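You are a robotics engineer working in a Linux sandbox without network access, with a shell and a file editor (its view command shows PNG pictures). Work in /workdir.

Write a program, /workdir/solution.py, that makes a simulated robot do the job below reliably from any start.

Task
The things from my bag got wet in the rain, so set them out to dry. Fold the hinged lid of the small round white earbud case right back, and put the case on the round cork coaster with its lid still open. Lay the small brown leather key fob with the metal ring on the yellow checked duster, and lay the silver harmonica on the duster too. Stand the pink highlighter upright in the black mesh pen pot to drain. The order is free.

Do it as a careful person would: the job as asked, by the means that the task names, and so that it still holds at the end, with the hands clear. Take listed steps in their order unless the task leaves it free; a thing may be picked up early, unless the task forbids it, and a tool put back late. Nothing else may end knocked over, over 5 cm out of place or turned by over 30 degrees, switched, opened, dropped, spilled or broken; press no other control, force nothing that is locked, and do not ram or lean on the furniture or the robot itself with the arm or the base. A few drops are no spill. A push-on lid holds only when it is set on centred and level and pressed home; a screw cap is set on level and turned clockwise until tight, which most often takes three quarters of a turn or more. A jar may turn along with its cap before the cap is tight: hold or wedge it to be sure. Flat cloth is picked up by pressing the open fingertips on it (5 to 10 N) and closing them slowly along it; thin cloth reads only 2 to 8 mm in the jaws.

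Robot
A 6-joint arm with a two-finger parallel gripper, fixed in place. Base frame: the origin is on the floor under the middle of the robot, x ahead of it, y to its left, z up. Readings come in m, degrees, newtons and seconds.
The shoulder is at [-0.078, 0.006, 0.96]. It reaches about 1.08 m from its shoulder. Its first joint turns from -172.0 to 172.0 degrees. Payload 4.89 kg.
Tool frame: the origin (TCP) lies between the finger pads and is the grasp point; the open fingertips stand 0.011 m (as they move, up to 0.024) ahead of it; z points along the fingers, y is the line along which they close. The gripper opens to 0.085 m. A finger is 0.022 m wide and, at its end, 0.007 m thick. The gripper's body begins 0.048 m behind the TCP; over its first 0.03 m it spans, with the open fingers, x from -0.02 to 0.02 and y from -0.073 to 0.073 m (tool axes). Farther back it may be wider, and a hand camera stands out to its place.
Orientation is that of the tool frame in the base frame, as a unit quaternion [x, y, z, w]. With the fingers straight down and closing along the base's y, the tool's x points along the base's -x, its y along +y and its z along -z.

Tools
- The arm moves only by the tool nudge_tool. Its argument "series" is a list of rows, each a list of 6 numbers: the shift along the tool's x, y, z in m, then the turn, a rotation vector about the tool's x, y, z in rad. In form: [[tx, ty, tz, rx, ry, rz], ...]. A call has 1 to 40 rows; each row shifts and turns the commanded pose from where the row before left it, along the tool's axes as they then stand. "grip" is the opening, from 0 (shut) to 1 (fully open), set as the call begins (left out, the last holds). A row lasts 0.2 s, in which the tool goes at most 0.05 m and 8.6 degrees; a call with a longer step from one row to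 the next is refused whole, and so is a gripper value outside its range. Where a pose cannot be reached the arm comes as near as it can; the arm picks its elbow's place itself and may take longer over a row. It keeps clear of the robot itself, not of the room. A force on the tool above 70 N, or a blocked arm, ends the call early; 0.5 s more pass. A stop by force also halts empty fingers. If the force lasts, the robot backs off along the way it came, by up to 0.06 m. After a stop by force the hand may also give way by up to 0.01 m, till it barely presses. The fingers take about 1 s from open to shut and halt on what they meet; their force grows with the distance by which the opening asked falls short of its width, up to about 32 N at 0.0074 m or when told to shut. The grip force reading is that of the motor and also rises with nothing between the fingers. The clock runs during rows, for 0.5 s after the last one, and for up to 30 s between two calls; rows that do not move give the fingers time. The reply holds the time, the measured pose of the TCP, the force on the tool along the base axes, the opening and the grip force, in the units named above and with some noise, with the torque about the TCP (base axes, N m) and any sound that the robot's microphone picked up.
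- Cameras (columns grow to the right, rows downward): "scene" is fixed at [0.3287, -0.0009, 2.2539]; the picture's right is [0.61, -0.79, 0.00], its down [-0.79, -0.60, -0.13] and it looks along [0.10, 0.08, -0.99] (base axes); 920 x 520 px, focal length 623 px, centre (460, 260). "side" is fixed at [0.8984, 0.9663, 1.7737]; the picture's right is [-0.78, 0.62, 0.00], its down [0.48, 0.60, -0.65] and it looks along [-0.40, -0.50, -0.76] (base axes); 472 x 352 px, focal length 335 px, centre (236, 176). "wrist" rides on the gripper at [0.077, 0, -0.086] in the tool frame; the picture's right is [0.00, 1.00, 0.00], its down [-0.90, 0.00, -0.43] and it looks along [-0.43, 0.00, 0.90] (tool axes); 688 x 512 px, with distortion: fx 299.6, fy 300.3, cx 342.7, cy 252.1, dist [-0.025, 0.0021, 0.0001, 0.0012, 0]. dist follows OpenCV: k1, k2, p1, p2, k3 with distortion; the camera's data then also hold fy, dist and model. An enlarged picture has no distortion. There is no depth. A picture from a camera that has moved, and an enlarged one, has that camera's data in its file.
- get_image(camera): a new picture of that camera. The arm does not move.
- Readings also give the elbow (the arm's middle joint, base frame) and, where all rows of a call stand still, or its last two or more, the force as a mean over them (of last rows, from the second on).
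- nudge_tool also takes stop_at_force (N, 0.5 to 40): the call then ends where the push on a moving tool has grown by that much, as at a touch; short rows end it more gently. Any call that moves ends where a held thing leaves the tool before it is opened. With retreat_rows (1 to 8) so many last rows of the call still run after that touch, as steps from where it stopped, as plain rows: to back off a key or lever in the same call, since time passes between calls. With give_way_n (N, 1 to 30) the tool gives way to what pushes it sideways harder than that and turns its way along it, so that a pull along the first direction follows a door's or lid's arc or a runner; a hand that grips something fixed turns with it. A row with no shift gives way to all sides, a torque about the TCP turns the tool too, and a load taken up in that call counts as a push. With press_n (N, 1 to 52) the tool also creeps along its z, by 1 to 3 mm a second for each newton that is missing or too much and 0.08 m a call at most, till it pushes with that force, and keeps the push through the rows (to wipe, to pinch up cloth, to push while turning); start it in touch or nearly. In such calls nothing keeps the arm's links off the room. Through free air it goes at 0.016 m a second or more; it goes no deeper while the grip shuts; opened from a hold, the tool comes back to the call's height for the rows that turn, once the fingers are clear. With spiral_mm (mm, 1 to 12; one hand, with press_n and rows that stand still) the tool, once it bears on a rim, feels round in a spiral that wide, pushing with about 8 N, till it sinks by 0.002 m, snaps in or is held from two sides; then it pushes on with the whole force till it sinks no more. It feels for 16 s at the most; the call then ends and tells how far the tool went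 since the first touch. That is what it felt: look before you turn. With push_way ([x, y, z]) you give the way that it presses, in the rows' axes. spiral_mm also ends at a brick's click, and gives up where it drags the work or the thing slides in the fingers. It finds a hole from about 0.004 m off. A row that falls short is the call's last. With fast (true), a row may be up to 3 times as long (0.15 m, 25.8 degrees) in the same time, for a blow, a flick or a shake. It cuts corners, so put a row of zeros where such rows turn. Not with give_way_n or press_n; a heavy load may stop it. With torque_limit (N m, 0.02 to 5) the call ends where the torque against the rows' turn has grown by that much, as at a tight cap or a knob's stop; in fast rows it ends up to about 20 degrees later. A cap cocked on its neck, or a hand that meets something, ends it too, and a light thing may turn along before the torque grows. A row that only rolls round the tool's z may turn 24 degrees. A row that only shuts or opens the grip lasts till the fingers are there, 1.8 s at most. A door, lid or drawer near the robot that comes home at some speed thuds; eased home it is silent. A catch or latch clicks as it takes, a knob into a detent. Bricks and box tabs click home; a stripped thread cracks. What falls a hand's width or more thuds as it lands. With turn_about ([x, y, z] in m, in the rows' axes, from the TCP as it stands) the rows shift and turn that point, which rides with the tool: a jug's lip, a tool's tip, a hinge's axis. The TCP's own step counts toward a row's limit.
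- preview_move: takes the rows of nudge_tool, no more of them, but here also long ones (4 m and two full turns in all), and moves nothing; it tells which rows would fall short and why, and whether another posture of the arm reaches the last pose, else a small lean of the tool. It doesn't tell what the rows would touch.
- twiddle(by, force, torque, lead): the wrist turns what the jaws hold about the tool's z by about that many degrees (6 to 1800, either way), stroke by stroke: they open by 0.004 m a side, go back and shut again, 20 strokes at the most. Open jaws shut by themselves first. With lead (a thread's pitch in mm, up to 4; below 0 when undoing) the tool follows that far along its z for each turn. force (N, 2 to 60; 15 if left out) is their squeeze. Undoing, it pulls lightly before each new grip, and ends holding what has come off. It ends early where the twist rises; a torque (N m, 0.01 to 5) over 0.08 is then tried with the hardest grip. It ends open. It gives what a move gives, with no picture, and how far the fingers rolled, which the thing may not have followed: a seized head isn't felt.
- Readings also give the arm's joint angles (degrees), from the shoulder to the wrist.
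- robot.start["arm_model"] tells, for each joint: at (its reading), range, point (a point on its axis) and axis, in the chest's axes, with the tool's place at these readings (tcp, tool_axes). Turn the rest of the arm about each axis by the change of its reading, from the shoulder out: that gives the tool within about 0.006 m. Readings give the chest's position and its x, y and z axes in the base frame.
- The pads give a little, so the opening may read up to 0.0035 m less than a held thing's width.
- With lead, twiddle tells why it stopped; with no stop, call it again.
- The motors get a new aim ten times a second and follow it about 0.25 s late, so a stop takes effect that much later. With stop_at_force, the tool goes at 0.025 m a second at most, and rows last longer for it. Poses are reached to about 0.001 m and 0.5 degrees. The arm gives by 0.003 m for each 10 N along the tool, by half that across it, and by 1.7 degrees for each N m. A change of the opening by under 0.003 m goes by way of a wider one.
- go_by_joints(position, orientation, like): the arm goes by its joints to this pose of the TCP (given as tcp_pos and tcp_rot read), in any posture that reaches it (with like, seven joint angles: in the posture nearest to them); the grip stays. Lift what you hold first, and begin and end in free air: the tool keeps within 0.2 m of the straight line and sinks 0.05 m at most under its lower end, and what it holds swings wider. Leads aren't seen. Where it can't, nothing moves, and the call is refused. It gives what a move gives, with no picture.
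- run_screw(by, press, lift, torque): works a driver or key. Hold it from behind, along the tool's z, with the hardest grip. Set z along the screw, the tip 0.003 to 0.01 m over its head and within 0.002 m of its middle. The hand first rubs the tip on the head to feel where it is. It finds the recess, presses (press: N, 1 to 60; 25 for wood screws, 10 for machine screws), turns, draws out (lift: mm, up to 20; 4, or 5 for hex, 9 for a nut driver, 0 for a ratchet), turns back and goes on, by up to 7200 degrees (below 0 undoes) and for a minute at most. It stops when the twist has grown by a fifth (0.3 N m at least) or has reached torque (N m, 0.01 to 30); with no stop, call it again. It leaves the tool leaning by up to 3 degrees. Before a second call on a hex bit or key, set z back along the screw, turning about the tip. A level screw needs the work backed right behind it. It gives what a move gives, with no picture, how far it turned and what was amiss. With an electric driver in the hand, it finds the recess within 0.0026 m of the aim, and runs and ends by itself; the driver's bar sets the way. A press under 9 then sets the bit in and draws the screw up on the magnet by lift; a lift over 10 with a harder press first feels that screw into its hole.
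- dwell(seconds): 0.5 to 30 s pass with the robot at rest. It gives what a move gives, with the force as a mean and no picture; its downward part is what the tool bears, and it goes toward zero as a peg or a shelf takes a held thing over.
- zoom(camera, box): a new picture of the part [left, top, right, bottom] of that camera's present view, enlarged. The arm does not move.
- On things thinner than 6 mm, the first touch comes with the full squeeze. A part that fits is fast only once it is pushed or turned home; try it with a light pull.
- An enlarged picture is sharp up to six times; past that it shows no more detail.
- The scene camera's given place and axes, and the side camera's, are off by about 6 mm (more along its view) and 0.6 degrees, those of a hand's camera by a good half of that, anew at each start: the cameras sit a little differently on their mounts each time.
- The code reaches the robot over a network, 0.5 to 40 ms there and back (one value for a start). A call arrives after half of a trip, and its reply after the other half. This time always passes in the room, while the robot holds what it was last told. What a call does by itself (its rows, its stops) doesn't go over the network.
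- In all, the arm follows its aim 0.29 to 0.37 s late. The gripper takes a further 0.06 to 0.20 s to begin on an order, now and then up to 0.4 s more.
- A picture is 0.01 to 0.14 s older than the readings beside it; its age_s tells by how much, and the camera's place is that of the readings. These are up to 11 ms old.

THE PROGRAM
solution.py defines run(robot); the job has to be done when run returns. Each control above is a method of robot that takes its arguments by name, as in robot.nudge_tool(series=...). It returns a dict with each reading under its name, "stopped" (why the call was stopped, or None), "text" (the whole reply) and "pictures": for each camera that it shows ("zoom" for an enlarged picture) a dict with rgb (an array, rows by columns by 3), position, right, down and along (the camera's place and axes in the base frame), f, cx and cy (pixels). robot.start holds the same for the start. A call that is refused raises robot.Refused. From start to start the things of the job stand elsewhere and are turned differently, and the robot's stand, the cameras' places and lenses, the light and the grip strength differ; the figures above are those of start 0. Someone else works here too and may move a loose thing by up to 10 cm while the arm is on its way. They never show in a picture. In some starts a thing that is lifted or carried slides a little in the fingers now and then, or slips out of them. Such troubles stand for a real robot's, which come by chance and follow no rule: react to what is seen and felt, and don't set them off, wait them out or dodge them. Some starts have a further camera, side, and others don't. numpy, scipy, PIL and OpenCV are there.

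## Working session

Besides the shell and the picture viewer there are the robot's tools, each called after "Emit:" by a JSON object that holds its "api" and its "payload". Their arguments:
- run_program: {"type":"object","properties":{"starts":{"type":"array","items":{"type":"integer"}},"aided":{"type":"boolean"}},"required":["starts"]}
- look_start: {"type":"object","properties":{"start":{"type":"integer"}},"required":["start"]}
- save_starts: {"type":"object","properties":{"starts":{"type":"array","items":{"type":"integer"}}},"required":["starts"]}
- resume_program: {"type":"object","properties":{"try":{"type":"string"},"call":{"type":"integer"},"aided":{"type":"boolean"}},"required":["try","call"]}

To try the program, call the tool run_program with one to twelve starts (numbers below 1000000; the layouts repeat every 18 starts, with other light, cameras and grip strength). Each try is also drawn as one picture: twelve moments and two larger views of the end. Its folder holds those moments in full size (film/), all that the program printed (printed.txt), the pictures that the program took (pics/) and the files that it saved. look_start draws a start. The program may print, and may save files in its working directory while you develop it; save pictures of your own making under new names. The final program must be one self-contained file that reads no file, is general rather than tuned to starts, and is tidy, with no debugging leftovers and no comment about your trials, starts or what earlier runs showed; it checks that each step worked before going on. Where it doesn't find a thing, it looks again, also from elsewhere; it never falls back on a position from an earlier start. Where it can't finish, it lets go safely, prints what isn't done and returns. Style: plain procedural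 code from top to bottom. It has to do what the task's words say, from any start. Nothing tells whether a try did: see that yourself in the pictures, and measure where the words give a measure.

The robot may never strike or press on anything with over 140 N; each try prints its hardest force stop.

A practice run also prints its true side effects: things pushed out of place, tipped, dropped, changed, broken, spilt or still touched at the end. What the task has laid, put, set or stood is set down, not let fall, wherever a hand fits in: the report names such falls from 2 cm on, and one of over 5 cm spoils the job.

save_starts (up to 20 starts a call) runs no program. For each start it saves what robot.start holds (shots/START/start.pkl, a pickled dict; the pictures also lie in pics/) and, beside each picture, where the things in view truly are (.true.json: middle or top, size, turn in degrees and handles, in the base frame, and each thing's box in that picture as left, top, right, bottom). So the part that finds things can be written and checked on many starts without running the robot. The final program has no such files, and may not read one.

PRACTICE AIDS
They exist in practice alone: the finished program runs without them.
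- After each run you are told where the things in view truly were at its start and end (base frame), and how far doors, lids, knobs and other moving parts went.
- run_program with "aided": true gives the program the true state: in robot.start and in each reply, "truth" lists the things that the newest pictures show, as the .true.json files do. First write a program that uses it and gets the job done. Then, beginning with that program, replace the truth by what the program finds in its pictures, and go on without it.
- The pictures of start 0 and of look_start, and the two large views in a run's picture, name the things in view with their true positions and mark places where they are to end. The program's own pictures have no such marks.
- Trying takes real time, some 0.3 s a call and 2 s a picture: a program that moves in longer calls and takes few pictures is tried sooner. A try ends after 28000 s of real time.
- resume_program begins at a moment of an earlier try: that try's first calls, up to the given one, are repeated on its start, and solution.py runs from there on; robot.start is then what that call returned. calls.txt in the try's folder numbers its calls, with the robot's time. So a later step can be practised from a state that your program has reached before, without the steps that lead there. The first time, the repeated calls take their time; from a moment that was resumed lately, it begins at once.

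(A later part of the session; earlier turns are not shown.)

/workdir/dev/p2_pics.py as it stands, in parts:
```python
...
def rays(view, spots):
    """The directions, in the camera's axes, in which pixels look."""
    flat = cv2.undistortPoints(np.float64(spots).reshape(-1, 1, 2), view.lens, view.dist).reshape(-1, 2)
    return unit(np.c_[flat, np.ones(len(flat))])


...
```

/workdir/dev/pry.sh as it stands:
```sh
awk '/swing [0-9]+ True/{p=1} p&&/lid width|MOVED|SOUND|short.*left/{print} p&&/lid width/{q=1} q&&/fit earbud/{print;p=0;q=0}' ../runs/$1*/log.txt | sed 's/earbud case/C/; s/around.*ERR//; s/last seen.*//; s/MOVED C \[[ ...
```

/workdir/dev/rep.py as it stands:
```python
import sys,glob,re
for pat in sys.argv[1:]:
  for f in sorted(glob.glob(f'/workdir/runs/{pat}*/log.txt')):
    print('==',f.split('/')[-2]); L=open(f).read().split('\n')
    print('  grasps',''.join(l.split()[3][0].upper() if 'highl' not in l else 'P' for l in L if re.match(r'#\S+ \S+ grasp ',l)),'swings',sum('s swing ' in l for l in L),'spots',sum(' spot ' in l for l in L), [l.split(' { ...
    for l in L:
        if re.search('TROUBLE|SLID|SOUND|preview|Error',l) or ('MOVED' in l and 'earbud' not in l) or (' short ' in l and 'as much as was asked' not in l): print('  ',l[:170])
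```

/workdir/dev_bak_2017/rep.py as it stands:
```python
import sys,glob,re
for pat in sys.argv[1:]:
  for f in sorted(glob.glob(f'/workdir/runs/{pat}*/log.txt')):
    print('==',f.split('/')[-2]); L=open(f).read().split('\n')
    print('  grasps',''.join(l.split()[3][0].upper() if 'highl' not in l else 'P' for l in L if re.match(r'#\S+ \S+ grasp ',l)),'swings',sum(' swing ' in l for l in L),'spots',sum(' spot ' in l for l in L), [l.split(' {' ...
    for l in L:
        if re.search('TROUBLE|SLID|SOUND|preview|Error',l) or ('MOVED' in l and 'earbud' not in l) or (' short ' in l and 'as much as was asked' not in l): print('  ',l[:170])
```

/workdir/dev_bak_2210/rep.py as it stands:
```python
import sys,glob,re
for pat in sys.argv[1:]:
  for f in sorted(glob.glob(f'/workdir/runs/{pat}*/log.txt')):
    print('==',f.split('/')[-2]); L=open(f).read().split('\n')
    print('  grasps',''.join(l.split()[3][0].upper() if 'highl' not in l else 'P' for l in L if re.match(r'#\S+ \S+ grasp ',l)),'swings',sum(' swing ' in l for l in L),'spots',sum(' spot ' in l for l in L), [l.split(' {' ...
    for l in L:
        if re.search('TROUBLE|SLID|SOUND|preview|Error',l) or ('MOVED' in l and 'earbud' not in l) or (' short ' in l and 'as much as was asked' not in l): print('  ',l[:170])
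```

Emit:
{"api": "run_program", "payload": {"starts": [50,59,60,64,69,70,71,72], "aided": true}}

```text
start 50: the program ran to its end; ended at 668 s after 448 calls; force stops 0; side effects: none; picture: runs/032_start50/film.png
truly, at the start (base frame, m): earbud case lid middle [0.304, 0.805, 0.796], turned to 29.7 degrees (shut 0.0, open 105.0); earbud case middle [0.303, 0.811, 0.767], turned -168.0 degrees; coaster middle [0.43, 0.539, 0.753], turned -135.0 degrees; key fob middle [0.366, 0.874, 0.756], turned 2.0 degrees; duster middle [0.499, 0.325, 0.751], its own corners [[0.388, 0.205, 0.751], [0.603, 0.21, 0.753], [0.601, 0.429, 0.753], [0.386, 0.425, 0.752]], 100% lying open; harmonica middle [0.714, 0.577, 0.76], turned 168.0 degrees; highlighter middle [0.429, 0.644, 0.758], turned -180.0 degrees; pen pot middle [0.617, 0.683, 0.799], turned -145.0 degrees
truly, at the end (base frame, m): earbud case lid middle [0.447, 0.522, 0.799], turned to 105.0 degrees (shut 0.0, open 105.0); earbud case middle [0.425, 0.544, 0.77], turned -135.0 degrees; coaster middle [0.431, 0.54, 0.753], turned -135.0 degrees; key fob middle [0.473, 0.28, 0.754], turned -30.0 degrees; duster middle [0.499, 0.325, 0.751], its own corners [[0.388, 0.205, 0.751], [0.603, 0.21, 0.753], [0.601, 0.429, 0.753], [0.386, 0.425, 0.752]], 100% lying open; harmonica middle [0.502, 0.366, 0.761], turned -179.0 degrees; highlighter middle [0.618, 0.683, 0.815], turned 125.0 degrees; pen pot middle [0.617, 0.683, 0.799], turned -145.0 degrees; microphone fader middle [0.678, 0.488, 0.802], slid to 0.0 (shut 0.0, open 0.06); keyboard fader middle [0.678, 0.444, 0.802], slid to 0.0 (shut 0.0, open 0.06); computer fader middle [0.678, 0.4, 0.802], slid to 0.0 (shut 0.0,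 open 0.06); main fader middle [0.678, 0.338, 0.802], slid to 0.0 (shut 0.0, open 0.06); microphone gain knob middle [0.792, 0.488, 0.803], turned to -135.0 degrees (shut -135.0, open 135.0); keyboard gain knob middle [0.792, 0.444, 0.803], turned to -135.0 degrees (shut -135.0, open 135.0); mixer middle [0.77, 0.41, 0.772], turned -90.0 degrees; computer gain knob middle [0.792, 0.4, 0.803], turned to -135.0 degrees (shut -135.0, open 135.0)
truly, parts that move: earbud case lid turns from 0 (shut) to 105 (open) degrees: 29.7 at the start, 28.9 to 105 on the way, 105 at the end; right shift key slides from 0 (shut) to 4 (open) mm: -0 at the start, -0 to -0 on the way, -0 at the end; right arrow key slides from 0 (shut) to 4 (open) mm: -0 at the start, -0 to -0 on the way, -0 at the end; down arrow key slides from 0 (shut) to 4 (open) mm: -0 at the start, -0 to -0 on the way, -0 at the end; up arrow key slides from 0 (shut) to 4 (open) mm: -0 at the start, -0 to -0 on the way, -0 at the end; left arrow key slides from 0 (shut) to 4 (open) mm: -0 at the start, -0 to -0 on the way, -0 at the end; PgDn key slides from 0 (shut) to 4 (open) mm: -0 at the start, -0 to -0 on the way, -0 at the end; PgUp key slides from 0 (shut) to 4 (open) mm: -0 at the start, -0 to -0 on the way, -0 at the end

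start 59: the program ran to its end; ended at 664 s after 484 calls; force stops 0; side effects: none; picture: runs/032_start59/film.png
truly, at the start (base frame, m): earbud case lid middle [0.256, 0.778, 0.796], turned to 29.7 degrees (shut 0.0, open 105.0); earbud case middle [0.252, 0.783, 0.767], turned -141.0 degrees; coaster middle [0.407, 0.521, 0.753], turned 0.0 degrees; key fob middle [0.174, 0.75, 0.756], turned -178.0 degrees; duster middle [0.449, 0.275, 0.751], its own corners [[0.338, 0.155, 0.751], [0.553, 0.16, 0.753], [0.551, 0.379, 0.753], [0.336, 0.375, 0.752]], 100% lying open; harmonica middle [0.655, 0.537, 0.76], turned 112.0 degrees; highlighter middle [0.483, 0.642, 0.758], turned -164.0 degrees; pen pot middle [0.513, 0.506, 0.799], turned -178.0 degrees
truly, at the end (base frame, m): earbud case lid middle [0.418, 0.5, 0.799], turned to 104.8 degrees (shut 0.0, open 105.0); earbud case middle [0.404, 0.527, 0.77], turned -153.0 degrees; coaster middle [0.408, 0.521, 0.753], turned 0.0 degrees; key fob middle [0.428, 0.288, 0.754], turned 59.0 degrees; duster middle [0.449, 0.275, 0.751], its own corners [[0.338, 0.155, 0.751], [0.553, 0.16, 0.753], [0.551, 0.379, 0.753], [0.336, 0.375, 0.752]], 100% lying open; harmonica middle [0.49, 0.273, 0.761], turned 90.0 degrees; highlighter middle [0.585, 0.549, 0.815], turned 155.0 degrees; pen pot middle [0.585, 0.548, 0.799], turned -172.0 degrees; microphone fader middle [0.628, 0.438, 0.802], slid to 0.0 (shut 0.0, open 0.06); keyboard fader middle [0.628, 0.394, 0.802], slid to 0.0 (shut 0.0, open 0.06); computer fader middle [0.628, 0.35, 0.802], slid to 0.0 (shut 0.0, open 0.06); microphone gain knob middle [0.742, 0.438, 0.803], turned to -135.0 degrees (shut -135.0, open 135.0);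 main fader middle [0.628, 0.288, 0.802], slid to 0.0 (shut 0.0, open 0.06); memory stick middle [0.674, 0.675, 0.754], turned 20.0 degrees; keyboard gain knob middle [0.742, 0.394, 0.803], turned to -135.0 degrees (shut -135.0, open 135.0); computer gain knob middle [0.742, 0.35, 0.803], turned to -135.0 degrees (shut -135.0, open 135.0)
truly, parts that move: earbud case lid turns from 0 (shut) to 105 (open) degrees: 29.7 at the start, 28.2 to 105 on the way, 104.8 at the end; G5 piano key turns from 0 (shut) to 3 (open) degrees: -0 at the start, -0 to -0 on the way, -0 at the end; A5 piano key turns from 0 (shut) to 3 (open) degrees: -0 at the start, -0 to -0 on the way, -0 at the end; F5 piano key turns from 0 (shut) to 3 (open) degrees: -0 at the start, -0 to -0 on the way, -0 at the end; B5 piano key turns from 0 (shut) to 3 (open) degrees: -0 at the start, -0 to -0 on the way, -0 at the end; E5 piano key turns from 0 (shut) to 3 (open) degrees: -0 at the start, -0 to -0 on the way, -0 at the end; C6 piano key turns from 0 (shut) to 3 (open) degrees: -0 at the start, -0 to -0 on the way, -0 at the end; D5 piano key turns from 0 (shut) to 3 (open) degrees: -0 at the start, -0 to -0 on the way, -0 at the end

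start 60: the program ran to its end; ended at 1040 s after 782 calls; force stops 0; side effects: none; picture: runs/032_start60/film.png
truly, at the start (base frame, m): earbud case lid middle [0.303, 0.755, 0.796], turned to 29.7 degrees (shut 0.0, open 105.0); earbud case middle [0.308, 0.752, 0.767], turned 65.0 degrees; coaster middle [0.41, 0.527, 0.753], turned 117.0 degrees; key fob middle [0.491, 0.916, 0.756], turned -32.0 degrees; duster middle [0.449, 0.275, 0.751], its own corners [[0.338, 0.155, 0.751], [0.553, 0.16, 0.753], [0.551, 0.379, 0.753], [0.336, 0.375, 0.752]], 100% lying open; harmonica middle [0.54, 0.66, 0.76], turned 0.0 degrees; highlighter middle [0.4, 0.63, 0.758], turned 0.0 degrees; pen pot middle [0.624, 0.572, 0.799], turned 167.0 degrees
truly, at the end (base frame, m): earbud case lid middle [0.405, 0.55, 0.799], turned to 105.0 degrees (shut 0.0, open 105.0); earbud case middle [0.413, 0.52, 0.77], turned 15.0 degrees; coaster middle [0.41, 0.527, 0.753], turned 117.0 degrees; key fob middle [0.483, 0.985, 0.756], turned -36.0 degrees; duster middle [0.449, 0.275, 0.751], its own corners [[0.338, 0.155, 0.751], [0.553, 0.16, 0.753], [0.551, 0.379, 0.753], [0.336, 0.375, 0.752]], 100% lying open; harmonica middle [0.449, 0.315, 0.761], turned 0.0 degrees; highlighter middle [0.625, 0.57, 0.815], turned 6.0 degrees; pen pot middle [0.624, 0.572, 0.799], turned 167.0 degrees; microphone fader middle [0.628, 0.438, 0.802], slid to 0.0 (shut 0.0, open 0.06); keyboard fader middle [0.628, 0.394, 0.802], slid to 0.0 (shut 0.0, open 0.06); computer fader middle [0.628, 0.35, 0.802], slid to 0.0 (shut 0.0, open 0.06); microphone gain knob middle [0.742, 0.438, 0.803], turned to -135.0 degrees (shut -135.0, open 135.0); main fader middle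 [0.628, 0.288, 0.802], slid to 0.0 (shut 0.0, open 0.06); keyboard gain knob middle [0.742, 0.394, 0.803], turned to -135.0 degrees (shut -135.0, open 135.0); memory stick middle [0.674, 0.675, 0.754], turned 20.0 degrees; computer gain knob middle [0.742, 0.35, 0.803], turned to -135.0 degrees (shut -135.0, open 135.0)
truly, parts that move: earbud case lid turns from 0 (shut) to 105 (open) degrees: 29.7 at the start, 27.2 to 105 on the way, 105 at the end; G5 piano key turns from 0 (shut) to 3 (open) degrees: -0 at the start, -0 to -0 on the way, -0 at the end; A5 piano key turns from 0 (shut) to 3 (open) degrees: -0 at the start, -0 to -0 on the way, -0 at the end; F5 piano key turns from 0 (shut) to 3 (open) degrees: -0 at the start, -0 to -0 on the way, -0 at the end; B5 piano key turns from 0 (shut) to 3 (open) degrees: -0 at the start, -0 to -0 on the way, -0 at the end; E5 piano key turns from 0 (shut) to 3 (open) degrees: -0 at the start, -0 to -0 on the way, -0 at the end; C6 piano key turns from 0 (shut) to 3 (open) degrees: -0 at the start, -0 to -0 on the way, -0 at the end; D5 piano key turns from 0 (shut) to 3 (open) degrees: -0 at the start, -0 to -0 on the way, -0 at the end
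Not done: key fob: no way was found to grip the key fob

start 64: the program ran to its end; ended at 1042 s after 658 calls; force stops 0; side effects: none; picture: runs/032_start64/film.png
truly, at the start (base frame, m): earbud case lid middle [0.334, 0.726, 0.796], turned to 29.7 degrees (shut 0.0, open 105.0); earbud case middle [0.329, 0.729, 0.767], turned -119.0 degrees; coaster middle [0.354, 0.413, 0.753], turned 108.0 degrees; key fob middle [0.428, 0.736, 0.756], turned 100.0 degrees; duster middle [0.449, 0.225, 0.751], its own corners [[0.338, 0.105, 0.751], [0.553, 0.11, 0.753], [0.551, 0.329, 0.753], [0.336, 0.325, 0.752]], 100% lying open; harmonica middle [0.694, 0.534, 0.76], turned 166.0 degrees; highlighter middle [0.43, 0.548, 0.758], turned 19.0 degrees; pen pot middle [0.518, 0.443, 0.799], turned 178.0 degrees; main fader middle [0.628, 0.238, 0.802], slid to 0.0 (shut 0.0, open 0.06); computer fader middle [0.628, 0.3, 0.802], slid to 0.0 (shut 0.0, open 0.06); aa battery middle [0.602, 0.15, 0.757], turned 70.0 degrees; aa battery middle [0.633, 0.138, 0.757], turned 95.0 degrees; keyboard fader middle [0.628, 0.344, 0.802], slid to 0.0 (shut 0.0, open 0.06); battery charger middle [0.67, 0.05, 0.763], turned -90.0 degrees; computer gain knob middle [0.742, 0.3, 0.803], turned to -135.0 degrees (shut -135.0, open 135.0); crumpled paper middle [0.606, -0.013, 0.769], turned 0.0 degrees
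truly, at the end (base frame, m): earbud case lid middle [0.347, 0.436, 0.799], turned to 105.0 degrees (shut 0.0, open 105.0); earbud case middle [0.358, 0.408, 0.77], turned 21.0 degrees; coaster middle [0.356, 0.415, 0.753], turned 107.0 degrees; key fob middle [0.477, 0.184, 0.754], turned 30.0 degrees; duster middle [0.449, 0.225, 0.751], its own corners [[0.338, 0.105, 0.751], [0.554, 0.11, 0.753], [0.551, 0.329, 0.753], [0.336, 0.325, 0.752]], 100% lying open; harmonica middle [0.449, 0.266, 0.761], turned 179.0 degrees; highlighter middle [0.518, 0.444, 0.815], turned 33.0 degrees; pen pot middle [0.518, 0.443, 0.799], turned 178.0 degrees; microphone fader middle [0.628, 0.388, 0.802], slid to 0.0 (shut 0.0, open 0.06); keyboard fader middle [0.628, 0.344, 0.802], slid to 0.0 (shut 0.0, open 0.06); computer fader middle [0.628, 0.3, 0.802], slid to 0.0 (shut 0.0, open 0.06); main fader middle [0.628, 0.238, 0.802], slid to 0.0 (shut 0.0, open 0.06); microphone gain knob middle [0.742, 0.388, 0.803], turned to -135.0 degrees (shut -135.0, open 135.0); keyboard gain knob middle [0.742, 0.344, 0.803], turned to -135.0 degrees (shut -135.0, open 135.0); mixer middle [0.72, 0.31, 0.772], turned -90.0 degrees; computer gain knob middle [0.742, 0.3, 0.803], turned to -135.0 degrees (shut -135.0, open 135.0)
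truly, parts that move: earbud case lid turns from 0 (shut) to 105 (open) degrees: 29.7 at the start, 28.9 to 105 on the way, 105 at the end; main fader slides from 0 (shut) to 60 (open) mm: 0 at the start, 0 to 0 on the way, 0 at the end; computer fader slides from 0 (shut) to 60 (open) mm: 0 at the start, 0 to 0 on the way, 0 at the end; keyboard fader slides from 0 (shut) to 60 (open) mm: 0 at the start, 0 to 0 on the way, 0 at the end; computer gain knob turns from -135 (shut) to 135 (open) degrees: -135 at the start, -135 to -135 on the way, -135 at the end; G5 piano key turns from 0 (shut) to 3 (open) degrees: -0 at the start, -0 to -0 on the way, -0 at the end; F5 piano key turns from 0 (shut) to 3 (open) degrees: -0 at the start, -0 to -0 on the way, -0 at the end; A5 piano key turns from 0 (shut) to 3 (open) degrees: -0 at the start, -0 to -0 on the way, -0 at the end

start 69: the program ran to its end; ended at 938 s after 626 calls; force stops 0; side effects: none; picture: runs/032_start69/film.png
truly, at the start (base frame, m): earbud case lid middle [0.364, 0.744, 0.796], turned to 29.7 degrees (shut 0.0, open 105.0); earbud case middle [0.37, 0.745, 0.767], turned 96.0 degrees; coaster middle [0.417, 0.649, 0.753], turned 175.0 degrees; key fob middle [0.273, 0.762, 0.756], turned 154.0 degrees; duster middle [0.499, 0.275, 0.751], its own corners [[0.388, 0.155, 0.751], [0.603, 0.16, 0.753], [0.601, 0.379, 0.753], [0.386, 0.375, 0.752]], 100% lying open; harmonica middle [0.733, 0.543, 0.76], turned -45.0 degrees; highlighter middle [0.543, 0.67, 0.758], turned 33.0 degrees; pen pot middle [0.584, 0.55, 0.799], turned -40.0 degrees
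truly, at the end (base frame, m): earbud case lid middle [0.406, 0.669, 0.799], turned to 105.0 degrees (shut 0.0, open 105.0); earbud case middle [0.423, 0.643, 0.77], turned 32.0 degrees; coaster middle [0.418, 0.651, 0.753], turned 176.0 degrees; key fob middle [0.501, 0.244, 0.754], turned 179.0 degrees; duster middle [0.499, 0.275, 0.751], its own corners [[0.388, 0.155, 0.751], [0.604, 0.16, 0.753], [0.601, 0.379, 0.753], [0.386, 0.375, 0.752]], 100% lying open; harmonica middle [0.496, 0.315, 0.761], turned 0.0 degrees; highlighter middle [0.674, 0.548, 0.815], turned 131.0 degrees; pen pot middle [0.671, 0.55, 0.799], turned -42.0 degrees; computer mouse middle [0.45, 0.89, 0.772], turned 8.0 degrees; mouse wheel middle [0.446, 0.916, 0.778], turned to -0.0 degrees (shut -3600.0, open 3600.0); right mouse button middle [0.46, 0.913, 0.774], slid to -0.0 (shut 0.0, open 0.001); microphone fader middle [0.678, 0.438, 0.802], slid to 0.0 (shut 0.0, open 0.06); left mouse button middle [0.434, 0.91, 0.774], slid to -0.0 (shut 0.0, open 0.001); memory stick middle [0.724, 0.675, 0.754], turned 20.0 degrees; mug middle [0.69, 0.85, 0.797], turned 150.0 degrees; teaspoon middle [0.72, 0.755, 0.757], turned 10.0 degrees
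truly, parts that move: earbud case lid turns from 0 (shut) to 105 (open) degrees: 29.7 at the start, 25.7 to 105 on the way, 105 at the end; right arrow key slides from 0 (shut) to 4 (open) mm: -0 at the start, -0 to -0 on the way, -0 at the end; down arrow key slides from 0 (shut) to 4 (open) mm: -0 at the start, -0 to -0 on the way, -0 at the end; PgDn key slides from 0 (shut) to 4 (open) mm: -0 at the start, -0 to -0 on the way, -0 at the end; up arrow key slides from 0 (shut) to 4 (open) mm: -0 at the start, -0 to -0 on the way, -0 at the end; PgUp key slides from 0 (shut) to 4 (open) mm: -0 at the start, -0 to -0 on the way, -0 at the end; left arrow key slides from 0 (shut) to 4 (open) mm: -0 at the start, -0 to -0 on the way, -0 at the end; End key slides from 0 (shut) to 4 (open) mm: -0 at the start, -0 to -0 on the way, -0 at the end

start 70: the program ran to its end; ended at 1053 s after 665 calls; force stops 0; side effects: none; picture: runs/032_start70/film.png
truly, at the start (base frame, m): earbud case lid middle [0.192, 0.719, 0.796], turned to 29.7 degrees (shut 0.0, open 105.0); earbud case middle [0.196, 0.714, 0.767], turned 40.0 degrees; coaster middle [0.525, 0.448, 0.753], turned 0.0 degrees; key fob middle [0.42, 0.72, 0.756], turned -4.0 degrees; duster middle [0.499, 0.225, 0.751], its own corners [[0.388, 0.105, 0.751], [0.603, 0.11, 0.753], [0.601, 0.329, 0.753], [0.386, 0.325, 0.752]], 100% lying open; harmonica middle [0.426, 0.579, 0.76], turned -13.0 degrees; highlighter middle [0.428, 0.532, 0.758], turned -180.0 degrees; pen pot middle [0.737, 0.484, 0.799], turned -176.0 degrees; computer fader middle [0.678, 0.3, 0.802], slid to 0.0 (shut 0.0, open 0.06); keyboard fader middle [0.678, 0.344, 0.802], slid to 0.0 (shut 0.0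, open 0.06); main fader middle [0.678, 0.238, 0.802], slid to 0.0 (shut 0.0, open 0.06); microphone fader middle [0.678, 0.388, 0.802], slid to 0.0 (shut 0.0, open 0.06)
truly, at the end (base frame, m): earbud case lid middle [0.548, 0.452, 0.799], turned to 105.0 degrees (shut 0.0, open 105.0); earbud case middle [0.52, 0.439, 0.77], turned -65.0 degrees; coaster middle [0.527, 0.44, 0.753], turned -7.0 degrees; key fob middle [0.475, 0.18, 0.754], turned -30.0 degrees; duster middle [0.499, 0.225, 0.751], its own corners [[0.388, 0.105, 0.751], [0.603, 0.11, 0.753], [0.601, 0.329, 0.753], [0.386, 0.325, 0.752]], 100% lying open; harmonica middle [0.498, 0.266, 0.761], turned -1.0 degrees; highlighter middle [0.736, 0.487, 0.815], turned 95.0 degrees; pen pot middle [0.737, 0.484, 0.799], turned -176.0 degrees; microphone fader middle [0.678, 0.388, 0.802], slid to 0.0 (shut 0.0, open 0.06); keyboard fader middle [0.678, 0.344, 0.802], slid to 0.0 (shut 0.0, open 0.06); computer fader middle [0.678, 0.3, 0.802], slid to 0.0 (shut 0.0, open 0.06); microphone gain knob middle [0.792, 0.388, 0.803], turned to -135.0 degrees (shut -135.0, open 135.0); main fader middle [0.678, 0.238, 0.802], slid to 0.0 (shut 0.0, open 0.06); keyboard gain knob middle [0.792, 0.344, 0.803], turned to -135.0 degrees (shut -135.0, open 135.0); computer gain knob middle [0.792, 0.3, 0.803], turned to -135.0 degrees (shut -135.0, open 135.0); mixer middle [0.77, 0.31, 0.772], turned -90.0 degrees
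truly, parts that move: earbud case lid turns from 0 (shut) to 105 (open) degrees: 29.7 at the start, 29.4 to 105 on the way, 105 at the end; computer fader slides from 0 (shut) to 60 (open) mm: 0 at the start, 0 to 0 on the way, 0 at the end; keyboard fader slides from 0 (shut) to 60 (open) mm: 0 at the start, 0 to 0 on the way, 0 at the end; main fader slides from 0 (shut) to 60 (open) mm: 0 at the start, 0 to 0 on the way, 0 at the end; microphone fader slides from 0 (shut) to 60 (open) mm: 0 at the start, 0 to 0 on the way, 0 at the end; right arrow key slides from 0 (shut) to 4 (open) mm: -0 at the start, -0 to -0 on the way, -0 at the end; E5 piano key turns from 0 (shut) to 3 (open) degrees: -0 at the start, -0 to -0 on the way, -0 at the end; PgDn key slides from 0 (shut) to 4 (open) mm: -0 at the start, -0 to -0 on the way, -0 at the end

start 71: the program ran to its end; ended at 723 s after 483 calls; force stops 0; side effects: none; picture: runs/032_start71/film.png
truly, at the start (base frame, m): earbud case lid middle [0.366, 0.692, 0.796], turned to 29.7 degrees (shut 0.0, open 105.0); earbud case middle [0.363, 0.687, 0.767], turned -27.0 degrees; coaster middle [0.446, 0.504, 0.753], turned -3.0 degrees; key fob middle [0.301, 0.832, 0.756], turned 44.0 degrees; duster middle [0.449, 0.225, 0.751], its own corners [[0.338, 0.105, 0.751], [0.553, 0.11, 0.753], [0.551, 0.329, 0.753], [0.336, 0.325, 0.752]], 100% lying open; harmonica middle [0.431, 0.624, 0.76], turned 170.0 degrees; highlighter middle [0.4, 0.58, 0.758], turned 0.0 degrees; pen pot middle [0.571, 0.586, 0.799], turned 95.0 degrees; microphone fader middle [0.628, 0.388, 0.802], slid to 0.0 (shut 0.0, open 0.06); keyboard fader middle [0.628, 0.344, 0.802], slid to 0.0 (shut 0.0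, open 0.06); computer fader middle [0.628, 0.3, 0.802], slid to 0.0 (shut 0.0, open 0.06); main fader middle [0.628, 0.238, 0.802], slid to 0.0 (shut 0.0, open 0.06); microphone gain knob middle [0.742, 0.388, 0.803], turned to -135.0 degrees (shut -135.0, open 135.0); keyboard gain knob middle [0.742, 0.344, 0.803], turned to -135.0 degrees (shut -135.0, open 135.0); computer gain knob middle [0.742, 0.3, 0.803], turned to -135.0 degrees (shut -135.0, open 135.0); mixer middle [0.72, 0.31, 0.772], turned -90.0 degrees
truly, at the end (base frame, m): earbud case lid middle [0.43, 0.522, 0.799], turned to 105.0 degrees (shut 0.0, open 105.0); earbud case middle [0.452, 0.5, 0.77], turned 45.0 degrees; coaster middle [0.447, 0.505, 0.753], turned -3.0 degrees; key fob middle [0.477, 0.178, 0.754], turned 30.0 degrees; duster middle [0.449, 0.225, 0.751], its own corners [[0.338, 0.105, 0.751], [0.554, 0.11, 0.753], [0.551, 0.329, 0.753], [0.336, 0.325, 0.752]], 100% lying open; harmonica middle [0.451, 0.265, 0.761], turned 180.0 degrees; highlighter middle [0.567, 0.588, 0.815], turned 132.0 degrees; pen pot middle [0.571, 0.586, 0.799], turned 95.0 degrees; microphone fader middle [0.628, 0.388, 0.802], slid to 0.0 (shut 0.0, open 0.06); keyboard fader middle [0.628, 0.344, 0.802], slid to 0.0 (shut 0.0, open 0.06); computer fader middle [0.628, 0.3, 0.802], slid to 0.0 (shut 0.0, open 0.06); microphone gain knob middle [0.742, 0.388, 0.803], turned to -135.0 degrees (shut -135.0, open 135.0); memory stick middle [0.674, 0.625, 0.754], turned 20.0 degrees; microphone middle [0.82, 0.565, 0.865], turned -90.0 degrees; keyboard gain knob middle [0.742, 0.344, 0.803], turned to -135.0 degrees (shut -135.0, open 135.0); main fader middle [0.628, 0.238, 0.802], slid to 0.0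 (shut 0.0, open 0.06)
truly, parts that move: earbud case lid turns from 0 (shut) to 105 (open) degrees: 29.7 at the start, 28.9 to 105 on the way, 105 at the end; microphone fader slides from 0 (shut) to 60 (open) mm: 0 at the start, 0 to 0 on the way, 0 at the end; keyboard fader slides from 0 (shut) to 60 (open) mm: 0 at the start, 0 to 0 on the way, 0 at the end; computer fader slides from 0 (shut) to 60 (open) mm: 0 at the start, 0 to 0 on the way, 0 at the end; main fader slides from 0 (shut) to 60 (open) mm: 0 at the start, 0 to 0 on the way, 0 at the end; microphone gain knob turns from -135 (shut) to 135 (open) degrees: -135 at the start, -135 to -135 on the way, -135 at the end; keyboard gain knob turns from -135 (shut) to 135 (open) degrees: -135 at the start, -135 to -135 on the way, -135 at the end; computer gain knob turns from -135 (shut) to 135 (open) degrees: -135 at the start, -135 to -135 on the way, -135 at the end

start 72: the program ran to its end; ended at 906 s after 577 calls; force stops 0; side effects: none; picture: runs/032_start72/film.png
truly, at the start (base frame, m): earbud case lid middle [0.311, 0.912, 0.796], turned to 29.7 degrees (shut 0.0, open 105.0); earbud case middle [0.312, 0.918, 0.767], turned 174.0 degrees; coaster middle [0.347, 0.524, 0.753], turned -7.0 degrees; key fob middle [0.509, 0.813, 0.756], turned 179.0 degrees; duster middle [0.449, 0.275, 0.751], its own corners [[0.338, 0.155, 0.751], [0.553, 0.16, 0.753], [0.551, 0.379, 0.753], [0.336, 0.375, 0.752]], 100% lying open; harmonica middle [0.438, 0.471, 0.76], turned 83.0 degrees; highlighter middle [0.443, 0.632, 0.758], turned 84.0 degrees; pen pot middle [0.563, 0.548, 0.799], turned 53.0 degrees
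truly, at the end (base frame, m): earbud case lid middle [0.366, 0.542, 0.799], turned to 105.0 degrees (shut 0.0, open 105.0); earbud case middle [0.343, 0.521, 0.77], turned -47.0 degrees; coaster middle [0.346, 0.525, 0.753], turned -7.0 degrees; key fob middle [0.427, 0.289, 0.754], turned 59.0 degrees; duster middle [0.449, 0.275, 0.751], its own corners [[0.338, 0.155, 0.751], [0.553, 0.16, 0.753], [0.551, 0.379, 0.753], [0.336, 0.375, 0.752]], 100% lying open; harmonica middle [0.491, 0.278, 0.761], turned 91.0 degrees; highlighter middle [0.565, 0.551, 0.815], turned 79.0 degrees; pen pot middle [0.563, 0.548, 0.799], turned 53.0 degrees; microphone fader middle [0.628, 0.438, 0.802], slid to 0.0 (shut 0.0, open 0.06); keyboard fader middle [0.628, 0.394, 0.802], slid to 0.0 (shut 0.0, open 0.06); computer fader middle [0.628, 0.35, 0.802], slid to 0.0 (shut 0.0, open 0.06); main fader middle [0.628, 0.288, 0.802], slid to 0.0 (shut 0.0, open 0.06); microphone gain knob middle [0.742, 0.438, 0.803], turned to -135.0 degrees (shut -135.0, open 135.0); memory stick middle [0.674, 0.675, 0.754], turned 20.0 degrees; keyboard gain knob middle [0.742, 0.394, 0.803], turned to -135.0 degrees (shut -135.0, open 135.0)
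truly, parts that move: earbud case lid turns from 0 (shut) to 105 (open) degrees: 29.7 at the start, 28.5 to 105 on the way, 105 at the end; G5 piano key turns from 0 (shut) to 3 (open) degrees: -0 at the start, -0 to -0 on the way, -0 at the end; A5 piano key turns from 0 (shut) to 3 (open) degrees: -0 at the start, -0 to -0 on the way, -0 at the end; F5 piano key turns from 0 (shut) to 3 (open) degrees: -0 at the start, -0 to -0 on the way, -0 at the end; B5 piano key turns from 0 (shut) to 3 (open) degrees: -0 at the start, -0 to -0 on the way, -0 at the end; E5 piano key turns from 0 (shut) to 3 (open) degrees: -0 at the start, -0 to -0 on the way, -0 at the end; PgDn key slides from 0 (shut) to 4 (open) mm: -0 at the start, -0 to -0 on the way, -0 at the end; PgUp key slides from 0 (shut) to 4 (open) mm: -0 at the start, -0 to -0 on the way, -0 at the end
```

```bash
cd /workdir/dev; python3 rep.py 032 | sed 's/np.float64//g; s/last seen.*//' | cut -c1-150; for s in 64 69 70 72; do echo == $s; grep -E "inhand down.*lid|s swing|can swing|grasp earbud" ../runs/032_start$s/log.txt | cut -c1-110; done
```

```text
== 032_start50
  grasps HKPEE swings 1 spots 18 ['#448 668s cpu 233.8 undone']
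== 032_start59
  grasps HKPPE swings 1 spots 23 ['#484 664s cpu 206.6 undone']
   #240 344s MOVED pen pot [0.513, 0.506, 0.799] -178 [0.584, 0.557, 0.799] -178 0 
   #250 360s MOVED pen pot [0.584, 0.557, 0.799] -178 [0.585, 0.548, 0.799] -172 0 
   #252 360s TROUBLE highlighter the pen pot is no longer where it was seen
== 032_start60
  grasps HKPE swings 1 spots 22 ['#782 1040s cpu 363.4 undone']
   #210 308s MOVED key fob [0.491, 0.916, 0.756] -32 [0.483, 0.985, 0.756] -36 1 
   #212 309s TROUBLE key fob the key fob is no longer where it was seen
== 032_start64
  grasps HKKPEEEEEE swings 2 spots 22 ['#658 1042s cpu 394.9 undone']
   #209 302s MOVED key fob [0.428, 0.736, 0.756] 100 [0.482, 0.702, 0.756] 69 1 
   #211 303s TROUBLE key fob the key fob is no longer where it was seen
   #419 679s short stopped in row 7: the held thing left the tool; the commanded pose is now the measured one True 0.0231 31.37 [-0.4, 0.7, 0.9] []
   #419 679s TROUBLE earbud case the arm was stopped on its way
== 032_start69
  grasps HHKPPEEEE swings 1 spots 22 ['#626 938s cpu 315.3 undone']
   #185 263s short stopped in row 1: the held thing left the tool; the commanded pose is now the measured one True 0.3293 45.31 [0.4, -0.5, -1.3] []
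   #185 263s TROUBLE harmonica the arm was stopped on its way
   #274 397s MOVED pen pot [0.584, 0.55, 0.799] -40 [0.671, 0.551, 0.799] -42 0 
   #286 413s TROUBLE highlighter the pen pot is no longer where it was seen
== 032_start70
  grasps HHKKPEEEEE swings 1 spots 27 ['#665 1053s cpu 396.1 undone']
   #184 262s short stopped in row 11: the held thing left the tool; the commanded pose is now the measured one True 0.2344 7.866 [0.1, -0.2, 0.2] []
   #184 262s TROUBLE harmonica the arm was stopped on its way
   #262 368s short stopped in row 14: the held thing left the tool; the commanded pose is now the measured one True 0.3981 20.44 [0.3, -0.7, 1.8] []
   #262 368s TROUBLE key fob the arm was stopped on its way
   #375 563s MOVED coaster [0.525, 0.448, 0.753] 0 [0.526, 0.439, 0.753] -7 0 
   #376 563s sits earbud case ('SLID', ((0.04268376502328204), (72.62909223367896))) ERR [0.6,-39.6,8.7] 49.8 tilt 78 lid 57.0
   #379 582s sits earbud case ('SLID', ((0.014332519996473022), (39.17312350351027))) ERR [2.3,-13.8,-1.6] 29.4 tilt 33 lid 72.0
   #383 600s TROUBLE earbud case the coaster is no longer where it was seen
== 032_start71
  grasps HKPEEE swings 1 spots 18 ['#483 723s cpu 259.4 undone']
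== 032_start72
  grasps HHKPEEEE swings 2 spots 18 ['#577 906s cpu 321.9 undone']
   #183 264s TROUBLE harmonica the harmonica did not come up with the hand
   #374 605s short stopped in row 13: the held thing left the tool; the commanded pose is now the measured one True 0.004375 0.9649 [-0.4, 0.1, -0.3] 
   #374 605s TROUBLE earbud case the arm was stopped on its way
== 64
#313 443s can swing 2.023
#313 443s swing 0 False
#336 480s grasp earbud case 0.9523 open 0.054 [0.3548,0.7229,0.7897] z [-0.4977,0.1719,-0.8501] y [0.3265,0.94
#356 541s inhand down 0.0364 ERR [-0.4,0.1,1.4] 1.4 tilt 0 lid 105.0
#372 557s grasp earbud case 1.828 open 0.054 [0.3719,0.405,0.7917] z [-0.3348,0.3981,-0.854] y [0.7653,0.6436,
#392 618s inhand down 0.0352 ERR [-1.1,0.3,-0.7] 9.1 tilt 1 lid 105.0
#408 634s grasp earbud case 1.853 open 0.054 [0.3758,0.3999,0.7913] z [-0.3854,0.3704,-0.8452] y [0.6929,0.721
#446 702s grasp earbud case 2.068 open 0.054 [0.363,0.4022,0.7906] z [-0.4115,0.3612,-0.8368] y [0.6597,0.7515
#466 775s inhand down 0.0369 ERR [1.0,0.5,0.0] -1.8 tilt 1 lid 98.6
#482 790s can swing 1.943
#482 790s swing 0 False
#505 827s grasp earbud case 1.907 open 0.054 [0.3655,0.4107,0.7913] z [-0.5147,0.0631,-0.8551] y [0.1216,0.992
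#525 883s inhand down 0.0372 ERR [-0.5,0.9,-0.0] 1.2 tilt 1 lid 105.0
#541 898s grasp earbud case 1.898 open 0.054 [0.3536,0.4387,0.7915] z [0.0683,-0.529,-0.8459] y [-0.9918,-0.12
#561 952s inhand down 0.0369 ERR [0.0,0.1,-0.8] -5.9 tilt 1 lid 105.0
== 69
#378 525s can swing 2.302
#378 525s swing 0 False
#401 565s grasp earbud case 1.046 open 0.054 [0.3389,0.7458,0.788] z [0.5148,-0.0634,-0.855] y [-0.1221,-0.992
#421 626s inhand down 0.0359 ERR [0.6,0.4,-2.0] -3.8 tilt 1 lid 105.0
#437 642s grasp earbud case 2.069 open 0.054 [0.4053,0.6586,0.791] z [0.4715,-0.2171,-0.8547] y [-0.4182,-0.90
#457 700s inhand down 0.0364 ERR [0.7,0.6,-1.6] -3.0 tilt 1 lid 105.0
#473 716s grasp earbud case 2.168 open 0.054 [0.4008,0.662,0.7904] z [0.4468,-0.2618,-0.8554] y [-0.5056,-0.86
#493 775s inhand down 0.0366 ERR [-0.3,0.8,-1.4] -1.0 tilt 1 lid 105.0
#509 790s grasp earbud case 2.06 open 0.054 [0.4069,0.6645,0.7909] z [0.3651,-0.3689,-0.8548] y [-0.7108,-0.70
#529 848s inhand down 0.0368 ERR [0.0,0.7,-1.3] -1.7 tilt 1 lid 105.0
== 70
#364 505s can swing 4.049
#364 505s grasp earbud case 0.917 open 0.054 [0.1954,0.7143,0.7817] z [-0.0,-0.0,-1.0] y [-0.7695,-0.6387,0.0]
#417 644s grasp earbud case 0.9877 open 0.054 [0.2329,0.7414,0.7854] z [-0.5312,0.3953,-0.7494] y [0.597,0.802
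#437 720s inhand down 0.0368 ERR [0.2,0.6,-0.1] 1.3 tilt 0 lid 72.6
#453 737s can swing 1.671
#453 737s swing 0 False
#476 775s grasp earbud case 1.71 open 0.054 [0.5425,0.4454,0.7919] z [-0.5124,-0.0893,-0.8541] y [-0.1718,0.98
#496 830s inhand down 0.0366 ERR [-0.7,0.1,-1.0] 2.4 tilt 1 lid 105.0
#512 845s grasp earbud case 1.88 open 0.054 [0.5533,0.4409,0.7907] z [-0.5323,-0.0111,-0.8465] y [-0.0209,0.99
#532 897s inhand down 0.0369 ERR [0.7,0.4,-1.2] 2.0 tilt 2 lid 105.0
#548 912s grasp earbud case 1.745 open 0.054 [0.5473,0.4528,0.7914] z [-0.4539,-0.2827,-0.845] y [-0.5287,0.84
#568 966s inhand down 0.0369 ERR [-0.2,-0.4,-0.9] 4.1 tilt 1 lid 105.0
== 72
#304 441s can swing inf
#304 441s grasp earbud case 1.948 open 0.054 [0.3128,0.9167,0.7842] z [0.0193,0.207,-0.9781] y [-0.9957,0.0928
#324 506s inhand down 0.0377 ERR [1.2,1.6,-2.2] 1.0 tilt 0 lid 29.2
#340 522s can swing 1.961
#340 522s swing 7 False
#363 561s grasp earbud case 3.226 open 0.054 [0.3372,0.5156,0.7911] z [0.327,0.3991,-0.8566] y [-0.7735,0.6338
#401 628s grasp earbud case 2.367 open 0.054 [0.3594,0.5192,0.7891] z [-0.169,0.599,-0.7827] y [0.9624,0.2716,
#421 704s inhand down 0.0369 ERR [1.5,0.6,-0.5] 1.0 tilt 0 lid 77.0
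#437 720s can swing 1.656
#437 720s swing 0 False
#460 757s grasp earbud case 2.021 open 0.054 [0.3857,0.5333,0.79] z [-0.5918,-0.1062,-0.7991] y [-0.1766,0.984
#480 817s inhand down 0.0371 ERR [1.4,1.1,-0.0] 1.7 tilt 1 lid 105.0
```

```bash
cd /workdir/dev; cat x9.py; for r in 019 020; do echo == $r; grep " X " ../runs/${r}_*/log.txt | cut -c1-120 | head -42; done
```

```text
def exp(robot):
    begin(robot); world.failed_grasps=[]
    def tr():
        robot.get_image(camera="wrist"); world.things[FOB]=SimpleNamespace(pose=_true(FOB),lid=0); return world.things[FOB].pose
    robot.get_image(camera="scene")
    for n in (CASE,FOB,PEN,HARMONICA): world.things[n]=SimpleNamespace(pose=_true(n),lid=30)
    home=_true(FOB); first=True
    for skew in (90,80,100,70,110,60,120,50,130,40,140,30,150):
        P=world.things[FOB].pose
        way=turn(Z,skew)[:3,0]; pts=body_points(FOB); s=pts@way
        a,b=pts[s<s.min()+.001].mean(0),pts[s>s.max()-.001].mean(0); w=np.ptp(s)
        c=moved(P,(a+b)/2*(1,1,0)); yaw=heading(P[:3,0])+skew+90
        yaw=min((yaw,yaw+180),key=lambda y:abs(wrapped(y-230)))
        tool=pinch(c,.003,w,yaw,0); opening=.064
        if first: travel(robot,shift(.07*Z)@tool,grip=opening/.085); first=False
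        follow(robot,[shift(.03*Z)@tool,shift(.008*Z)@tool],grip=opening/.085,pause=1)
        swing=fingertip(w)-fingertip(opening)
        t=lower_to(robot,shift(-(swing+.006)*Z)@tool,3); rise(robot,swing+.001)
        set_opening(robot,w+.005,1); set_opening(robot,0,3); w0=world.width; g=world.aim
        P1=tr(); rise(robot,.03); robot.get_image(camera="wrist")
        log('SK',skew,'w %.1f off %.1f'%(w*1000,np.cross(b-a,way)[2]*1000),t,w0,world.width,'turned %.0f'%wrapped(heading(P1[:3,0])-heading(P[:3,0])),_T[FOB]['centre'][2],_T[FOB]['tilt'])
        g=home@np.linalg.inv(placed_at(P1,np.r_[P1[:2,3],home[2,3]]))@g
        follow(robot,[shift(.02*Z)@g,shift(.001*Z)@g],step=.015,pause=1); set_opening(robot,.066,3); rise(robot,.03); tr()
== 019
== 020
```

```bash
cd /workdir/dev; cat x8.py; cut -c1-150 ../runs/018_*/log.txt | grep -v "MOVED\|short" | head -50
```

```text
def exp(robot):
    print({k:robot.start[k] for k in ('width','finger_force','wrist_force','tcp_pos')})
    for k in range(5):
        r=robot.nudge_tool(series=[[0,0,-.002,0,0,0]]*2)
        g=robot.get_image(camera="wrist")
        print({k:r[k] for k in ('width','finger_force','wrist_force','tcp_pos','stopped')},{k:_T[HARMONICA][k] for k in ('centre','tilt','yaw','size')})
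#2 466s now t 0 p -1.0 r 0.0 z 0.5 l 29.5 w 0.0849 g None f None
#7 478s swung t 10 p -7.7 r 0.0 z 4.5 l 105 w 0.0379 g None f None
#9 480s now t 57 p -56.2 r -9.2 z 1.5 l 105 w 0.056 g None f None
#18 495s V0 -0.3 -1.3 t 1 p -1.0 r 0.0 z 0.5 l 105 w 0.0367 g None f None
#21 498s F0 t 0 p -1.0 r 0.0 z 0.5 l 105 w 0.0549 g None f None
#25 503s tip t 49 p -48.1 r -8.6 z 2.5 l 105 w 0.0567 g None f None
#36 522s V1 -0.7 1.5 t 49 p -47.9 r -8.6 z 1.5 l 105 w 0.0365 g None f None
#39 526s F1 t 49 p -48.0 r -8.6 z 2.5 l 105 w 0.0546 g None f None
#49 543s V2 0.7 1.2 t 49 p -47.6 r 8.6 z 2.5 l 104.8 w 0.0369 g None f None
#52 546s F2 t 49 p -47.6 r 8.6 z 2.5 l 104.8 w 0.0543 g None f None
#61 561s V3 0.3 -1.3 t 0 p -1.0 r 0.0 z 0.5 l 104.8 w 0.0372 g None f None
#64 564s F3 t 0 p -1.0 r 0.0 z 0.5 l 104.8 w 0.0544 g None f None
#68 569s tip t 49 p -48.1 r 8.6 z 2.5 l 105 w 0.0568 g None f None
#77 584s V0 -0.7 0.5 t 1 p -1.0 r 0.6 z 0.5 l 105 w 0.0369 g None f None
#80 588s F0 t 0 p -1.0 r 0.0 z 0.5 l 105 w 0.0536 g None f None
#84 593s tip t 49 p -47.6 r 8.6 z 2.5 l 104.9 w 0.057 g None f None
#95 612s V1 0.6 -1.4 t 53 p -45.2 r 24.6 z 1.5 l 105 w 0.0357 g None f None
#98 615s F1 t 53 p -45.2 r 24.6 z 1.5 l 105 w 0.0542 g None f None
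#108 632s V2 -0.1 -0.9 t 0 p -1.1 r 0.0 z 0.5 l 105 w 0.0369 g None f None
#111 635s F2 t 0 p -1.1 r 0.0 z 0.5 l 105 w 0.0535 g None f None
#115 640s tip t 53 p -45.3 r 24.6 z 1.5 l 105 w 0.0563 g None f None
#124 654s V3 -0.5 0.6 t 0 p -1.0 r 0.0 z 0.5 l 104.9 w 0.0368 g None f None
#127 658s F3 t 0 p -1.0 r 0.0 z 0.5 l 104.9 w 0.0541 g None f None
#131 662s tip t 49 p -47.6 r 8.6 z 2.5 l 105 w 0.0563 g None f None
#140 678s V0 -0.3 0.9 t 0 p -1.0 r 0.0 z 0.5 l 105 w 0.0366 g None f None
#143 681s F0 t 0 p -1.0 r 0.0 z 0.5 l 105 w 0.0546 g None f None
#147 686s tip t 49 p -47.6 r 8.6 z 2.5 l 104.9 w 0.0566 g None f None
#158 705s V1 -0.7 1.3 t 49 p -47.6 r 8.6 z 1.5 l 105 w 0.0365 g None f None
#161 709s F1 t 49 p -47.6 r 8.6 z 2.5 l 105 w 0.0543 g None f None
#171 725s V2 0.7 -0.3 t 49 p -47.6 r -8.6 z 2.5 l 105 w 0.0367 g None f None
#174 729s F2 t 49 p -47.6 r -8.6 z 2.5 l 105 w 0.0541 g None f None
#183 743s V3 0.4 0.5 t 0 p -1.0 r 0.0 z 0.5 l 105 w 0.0375 g None f None
#186 747s F3 t 0 p -1.0 r 0.0 z 0.5 l 105 w 0.0536 g None f None
#190 752s tip t 49 p -47.6 r -8.6 z 2.5 l 105 w 0.057 g None f None
#199 767s V0 0.2 -1.2 t 0 p 1.0 r 0.0 z -0.5 l 105 w 0.0369 g None f None
#202 770s F0 t 0 p -1.0 r 0.0 z 0.5 l 105 w 0.0535 g None f None
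#206 775s tip t 49 p -48.2 r -8.6 z 2.5 l 105 w 0.0568 g None f None
#217 794s V1 0.4 -0.9 t 50 p -45.7 r -12.0 z 1.5 l 105 w 0.0369 g None f None
#220 798s F1 t 49 p -47.6 r -8.6 z 2.5 l 105 w 0.0536 g None f None
#230 814s V2 0.3 0.3 t 49 p -48.2 r 8.6 z 2.5 l 104.8 w 0.0368 g None f None
#233 818s F2 t 49 p -48.2 r 8.6 z 2.5 l 104.8 w 0.0534 g None f None
#242 832s V3 0.5 -1.0 t 0 p -1.1 r 0.0 z 0.5 l 104.7 w 0.0375 g None f None
#245 836s F3 t 0 p -1.1 r 0.0 z 0.5 l 104.7 w 0.0548 g None f None
#249 840s tip t 49 p -47.6 r 8.6 z 2.5 l 104.9 w 0.0566 g None f None
#258 856s V0 0.1 -0.1 t 0 p 0.4 r 0.0 z 0.5 l 104.9 w 0.0367 g None f None
#261 859s F0 t 0 p -1.1 r 0.0 z 0.5 l 104.9 w 0.0546 g None f None
#265 864s tip t 49 p -47.6 r 8.6 z 2.5 l 105 w 0.0564 g None f None
#276 883s V1 -0.7 -0.2 t 0 p 2.4 r 0.0 z -0.5 l 105 w 0.0361 g None f None
#279 887s F1 t 0 p 0.3 r 0.0 z 0.5 l 105 w 0.0541 g None f None
#283 892s tip t 49 p -47.9 r 8.6 z 2.5 l 105 w 0.0568 g None f None
```

```bash
cd /workdir/dev && cat build.sh && ./build.sh final && wc -l /workdir/solution.py && wc -l p*.py && ls
```

```text
#!/bin/bash
# build.sh [final]
cd /workdir/dev
if [ "$1" = final ]; then cat p[0-8]_*.py | grep -v '#DEV$' > ../solution.py; else cat p[0-9]_*.py > ../solution.py; fi
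python3 -m py_compile ../solution.py; rm -rf ../__pycache__; wc -l ../solution.py
1575 ../solution.py
1575 /workdir/solution.py
   79 p0_head.py
  151 p1_shapes.py
  115 p2_pics.py
  123 p3_fit.py
  195 p4_map.py
  175 p5_move.py
  278 p6_look.py
  484 p7_jobs.py
   66 p9_dev.py
   35 prof.py
 1701 total
a.py
ba.py
base.py
build.sh
c1.py
c10.py
c2.py
c3.py
c4.py
c5.py
c6.py
c7.py
c8.py
c9.py
cal.py
col.py
collect_old.py
common.py
dump.py
e1.py
ed.py
lib.py
mkx.py
p0_head.py
p1_shapes.py
p2_pics.py
p3_fit.py
p4_map.py
p5_move.py
p6_look.py
p7_jobs.py
p9_dev.py
prof.py
pry.sh
rep.py
shape.py
st.py
stats.py
t1.py
t10.py
t11.py
t12.py
t13.py
t14.py
t15.py
t16.py
t17.py
t18.py
t19.py
t2.py
t20.py
t21.py
t22.py
t23.py
t3.py
t4.py
t5.py
t6.py
t7.py
t8.py
t9.py
v.py
vf.sh
x1.py
x10.py
x11.py
x12.py
x13.py
x2.py
x3.py
x4.py
x5.py
x6.py
x7.py
x8.py
x9.py
```

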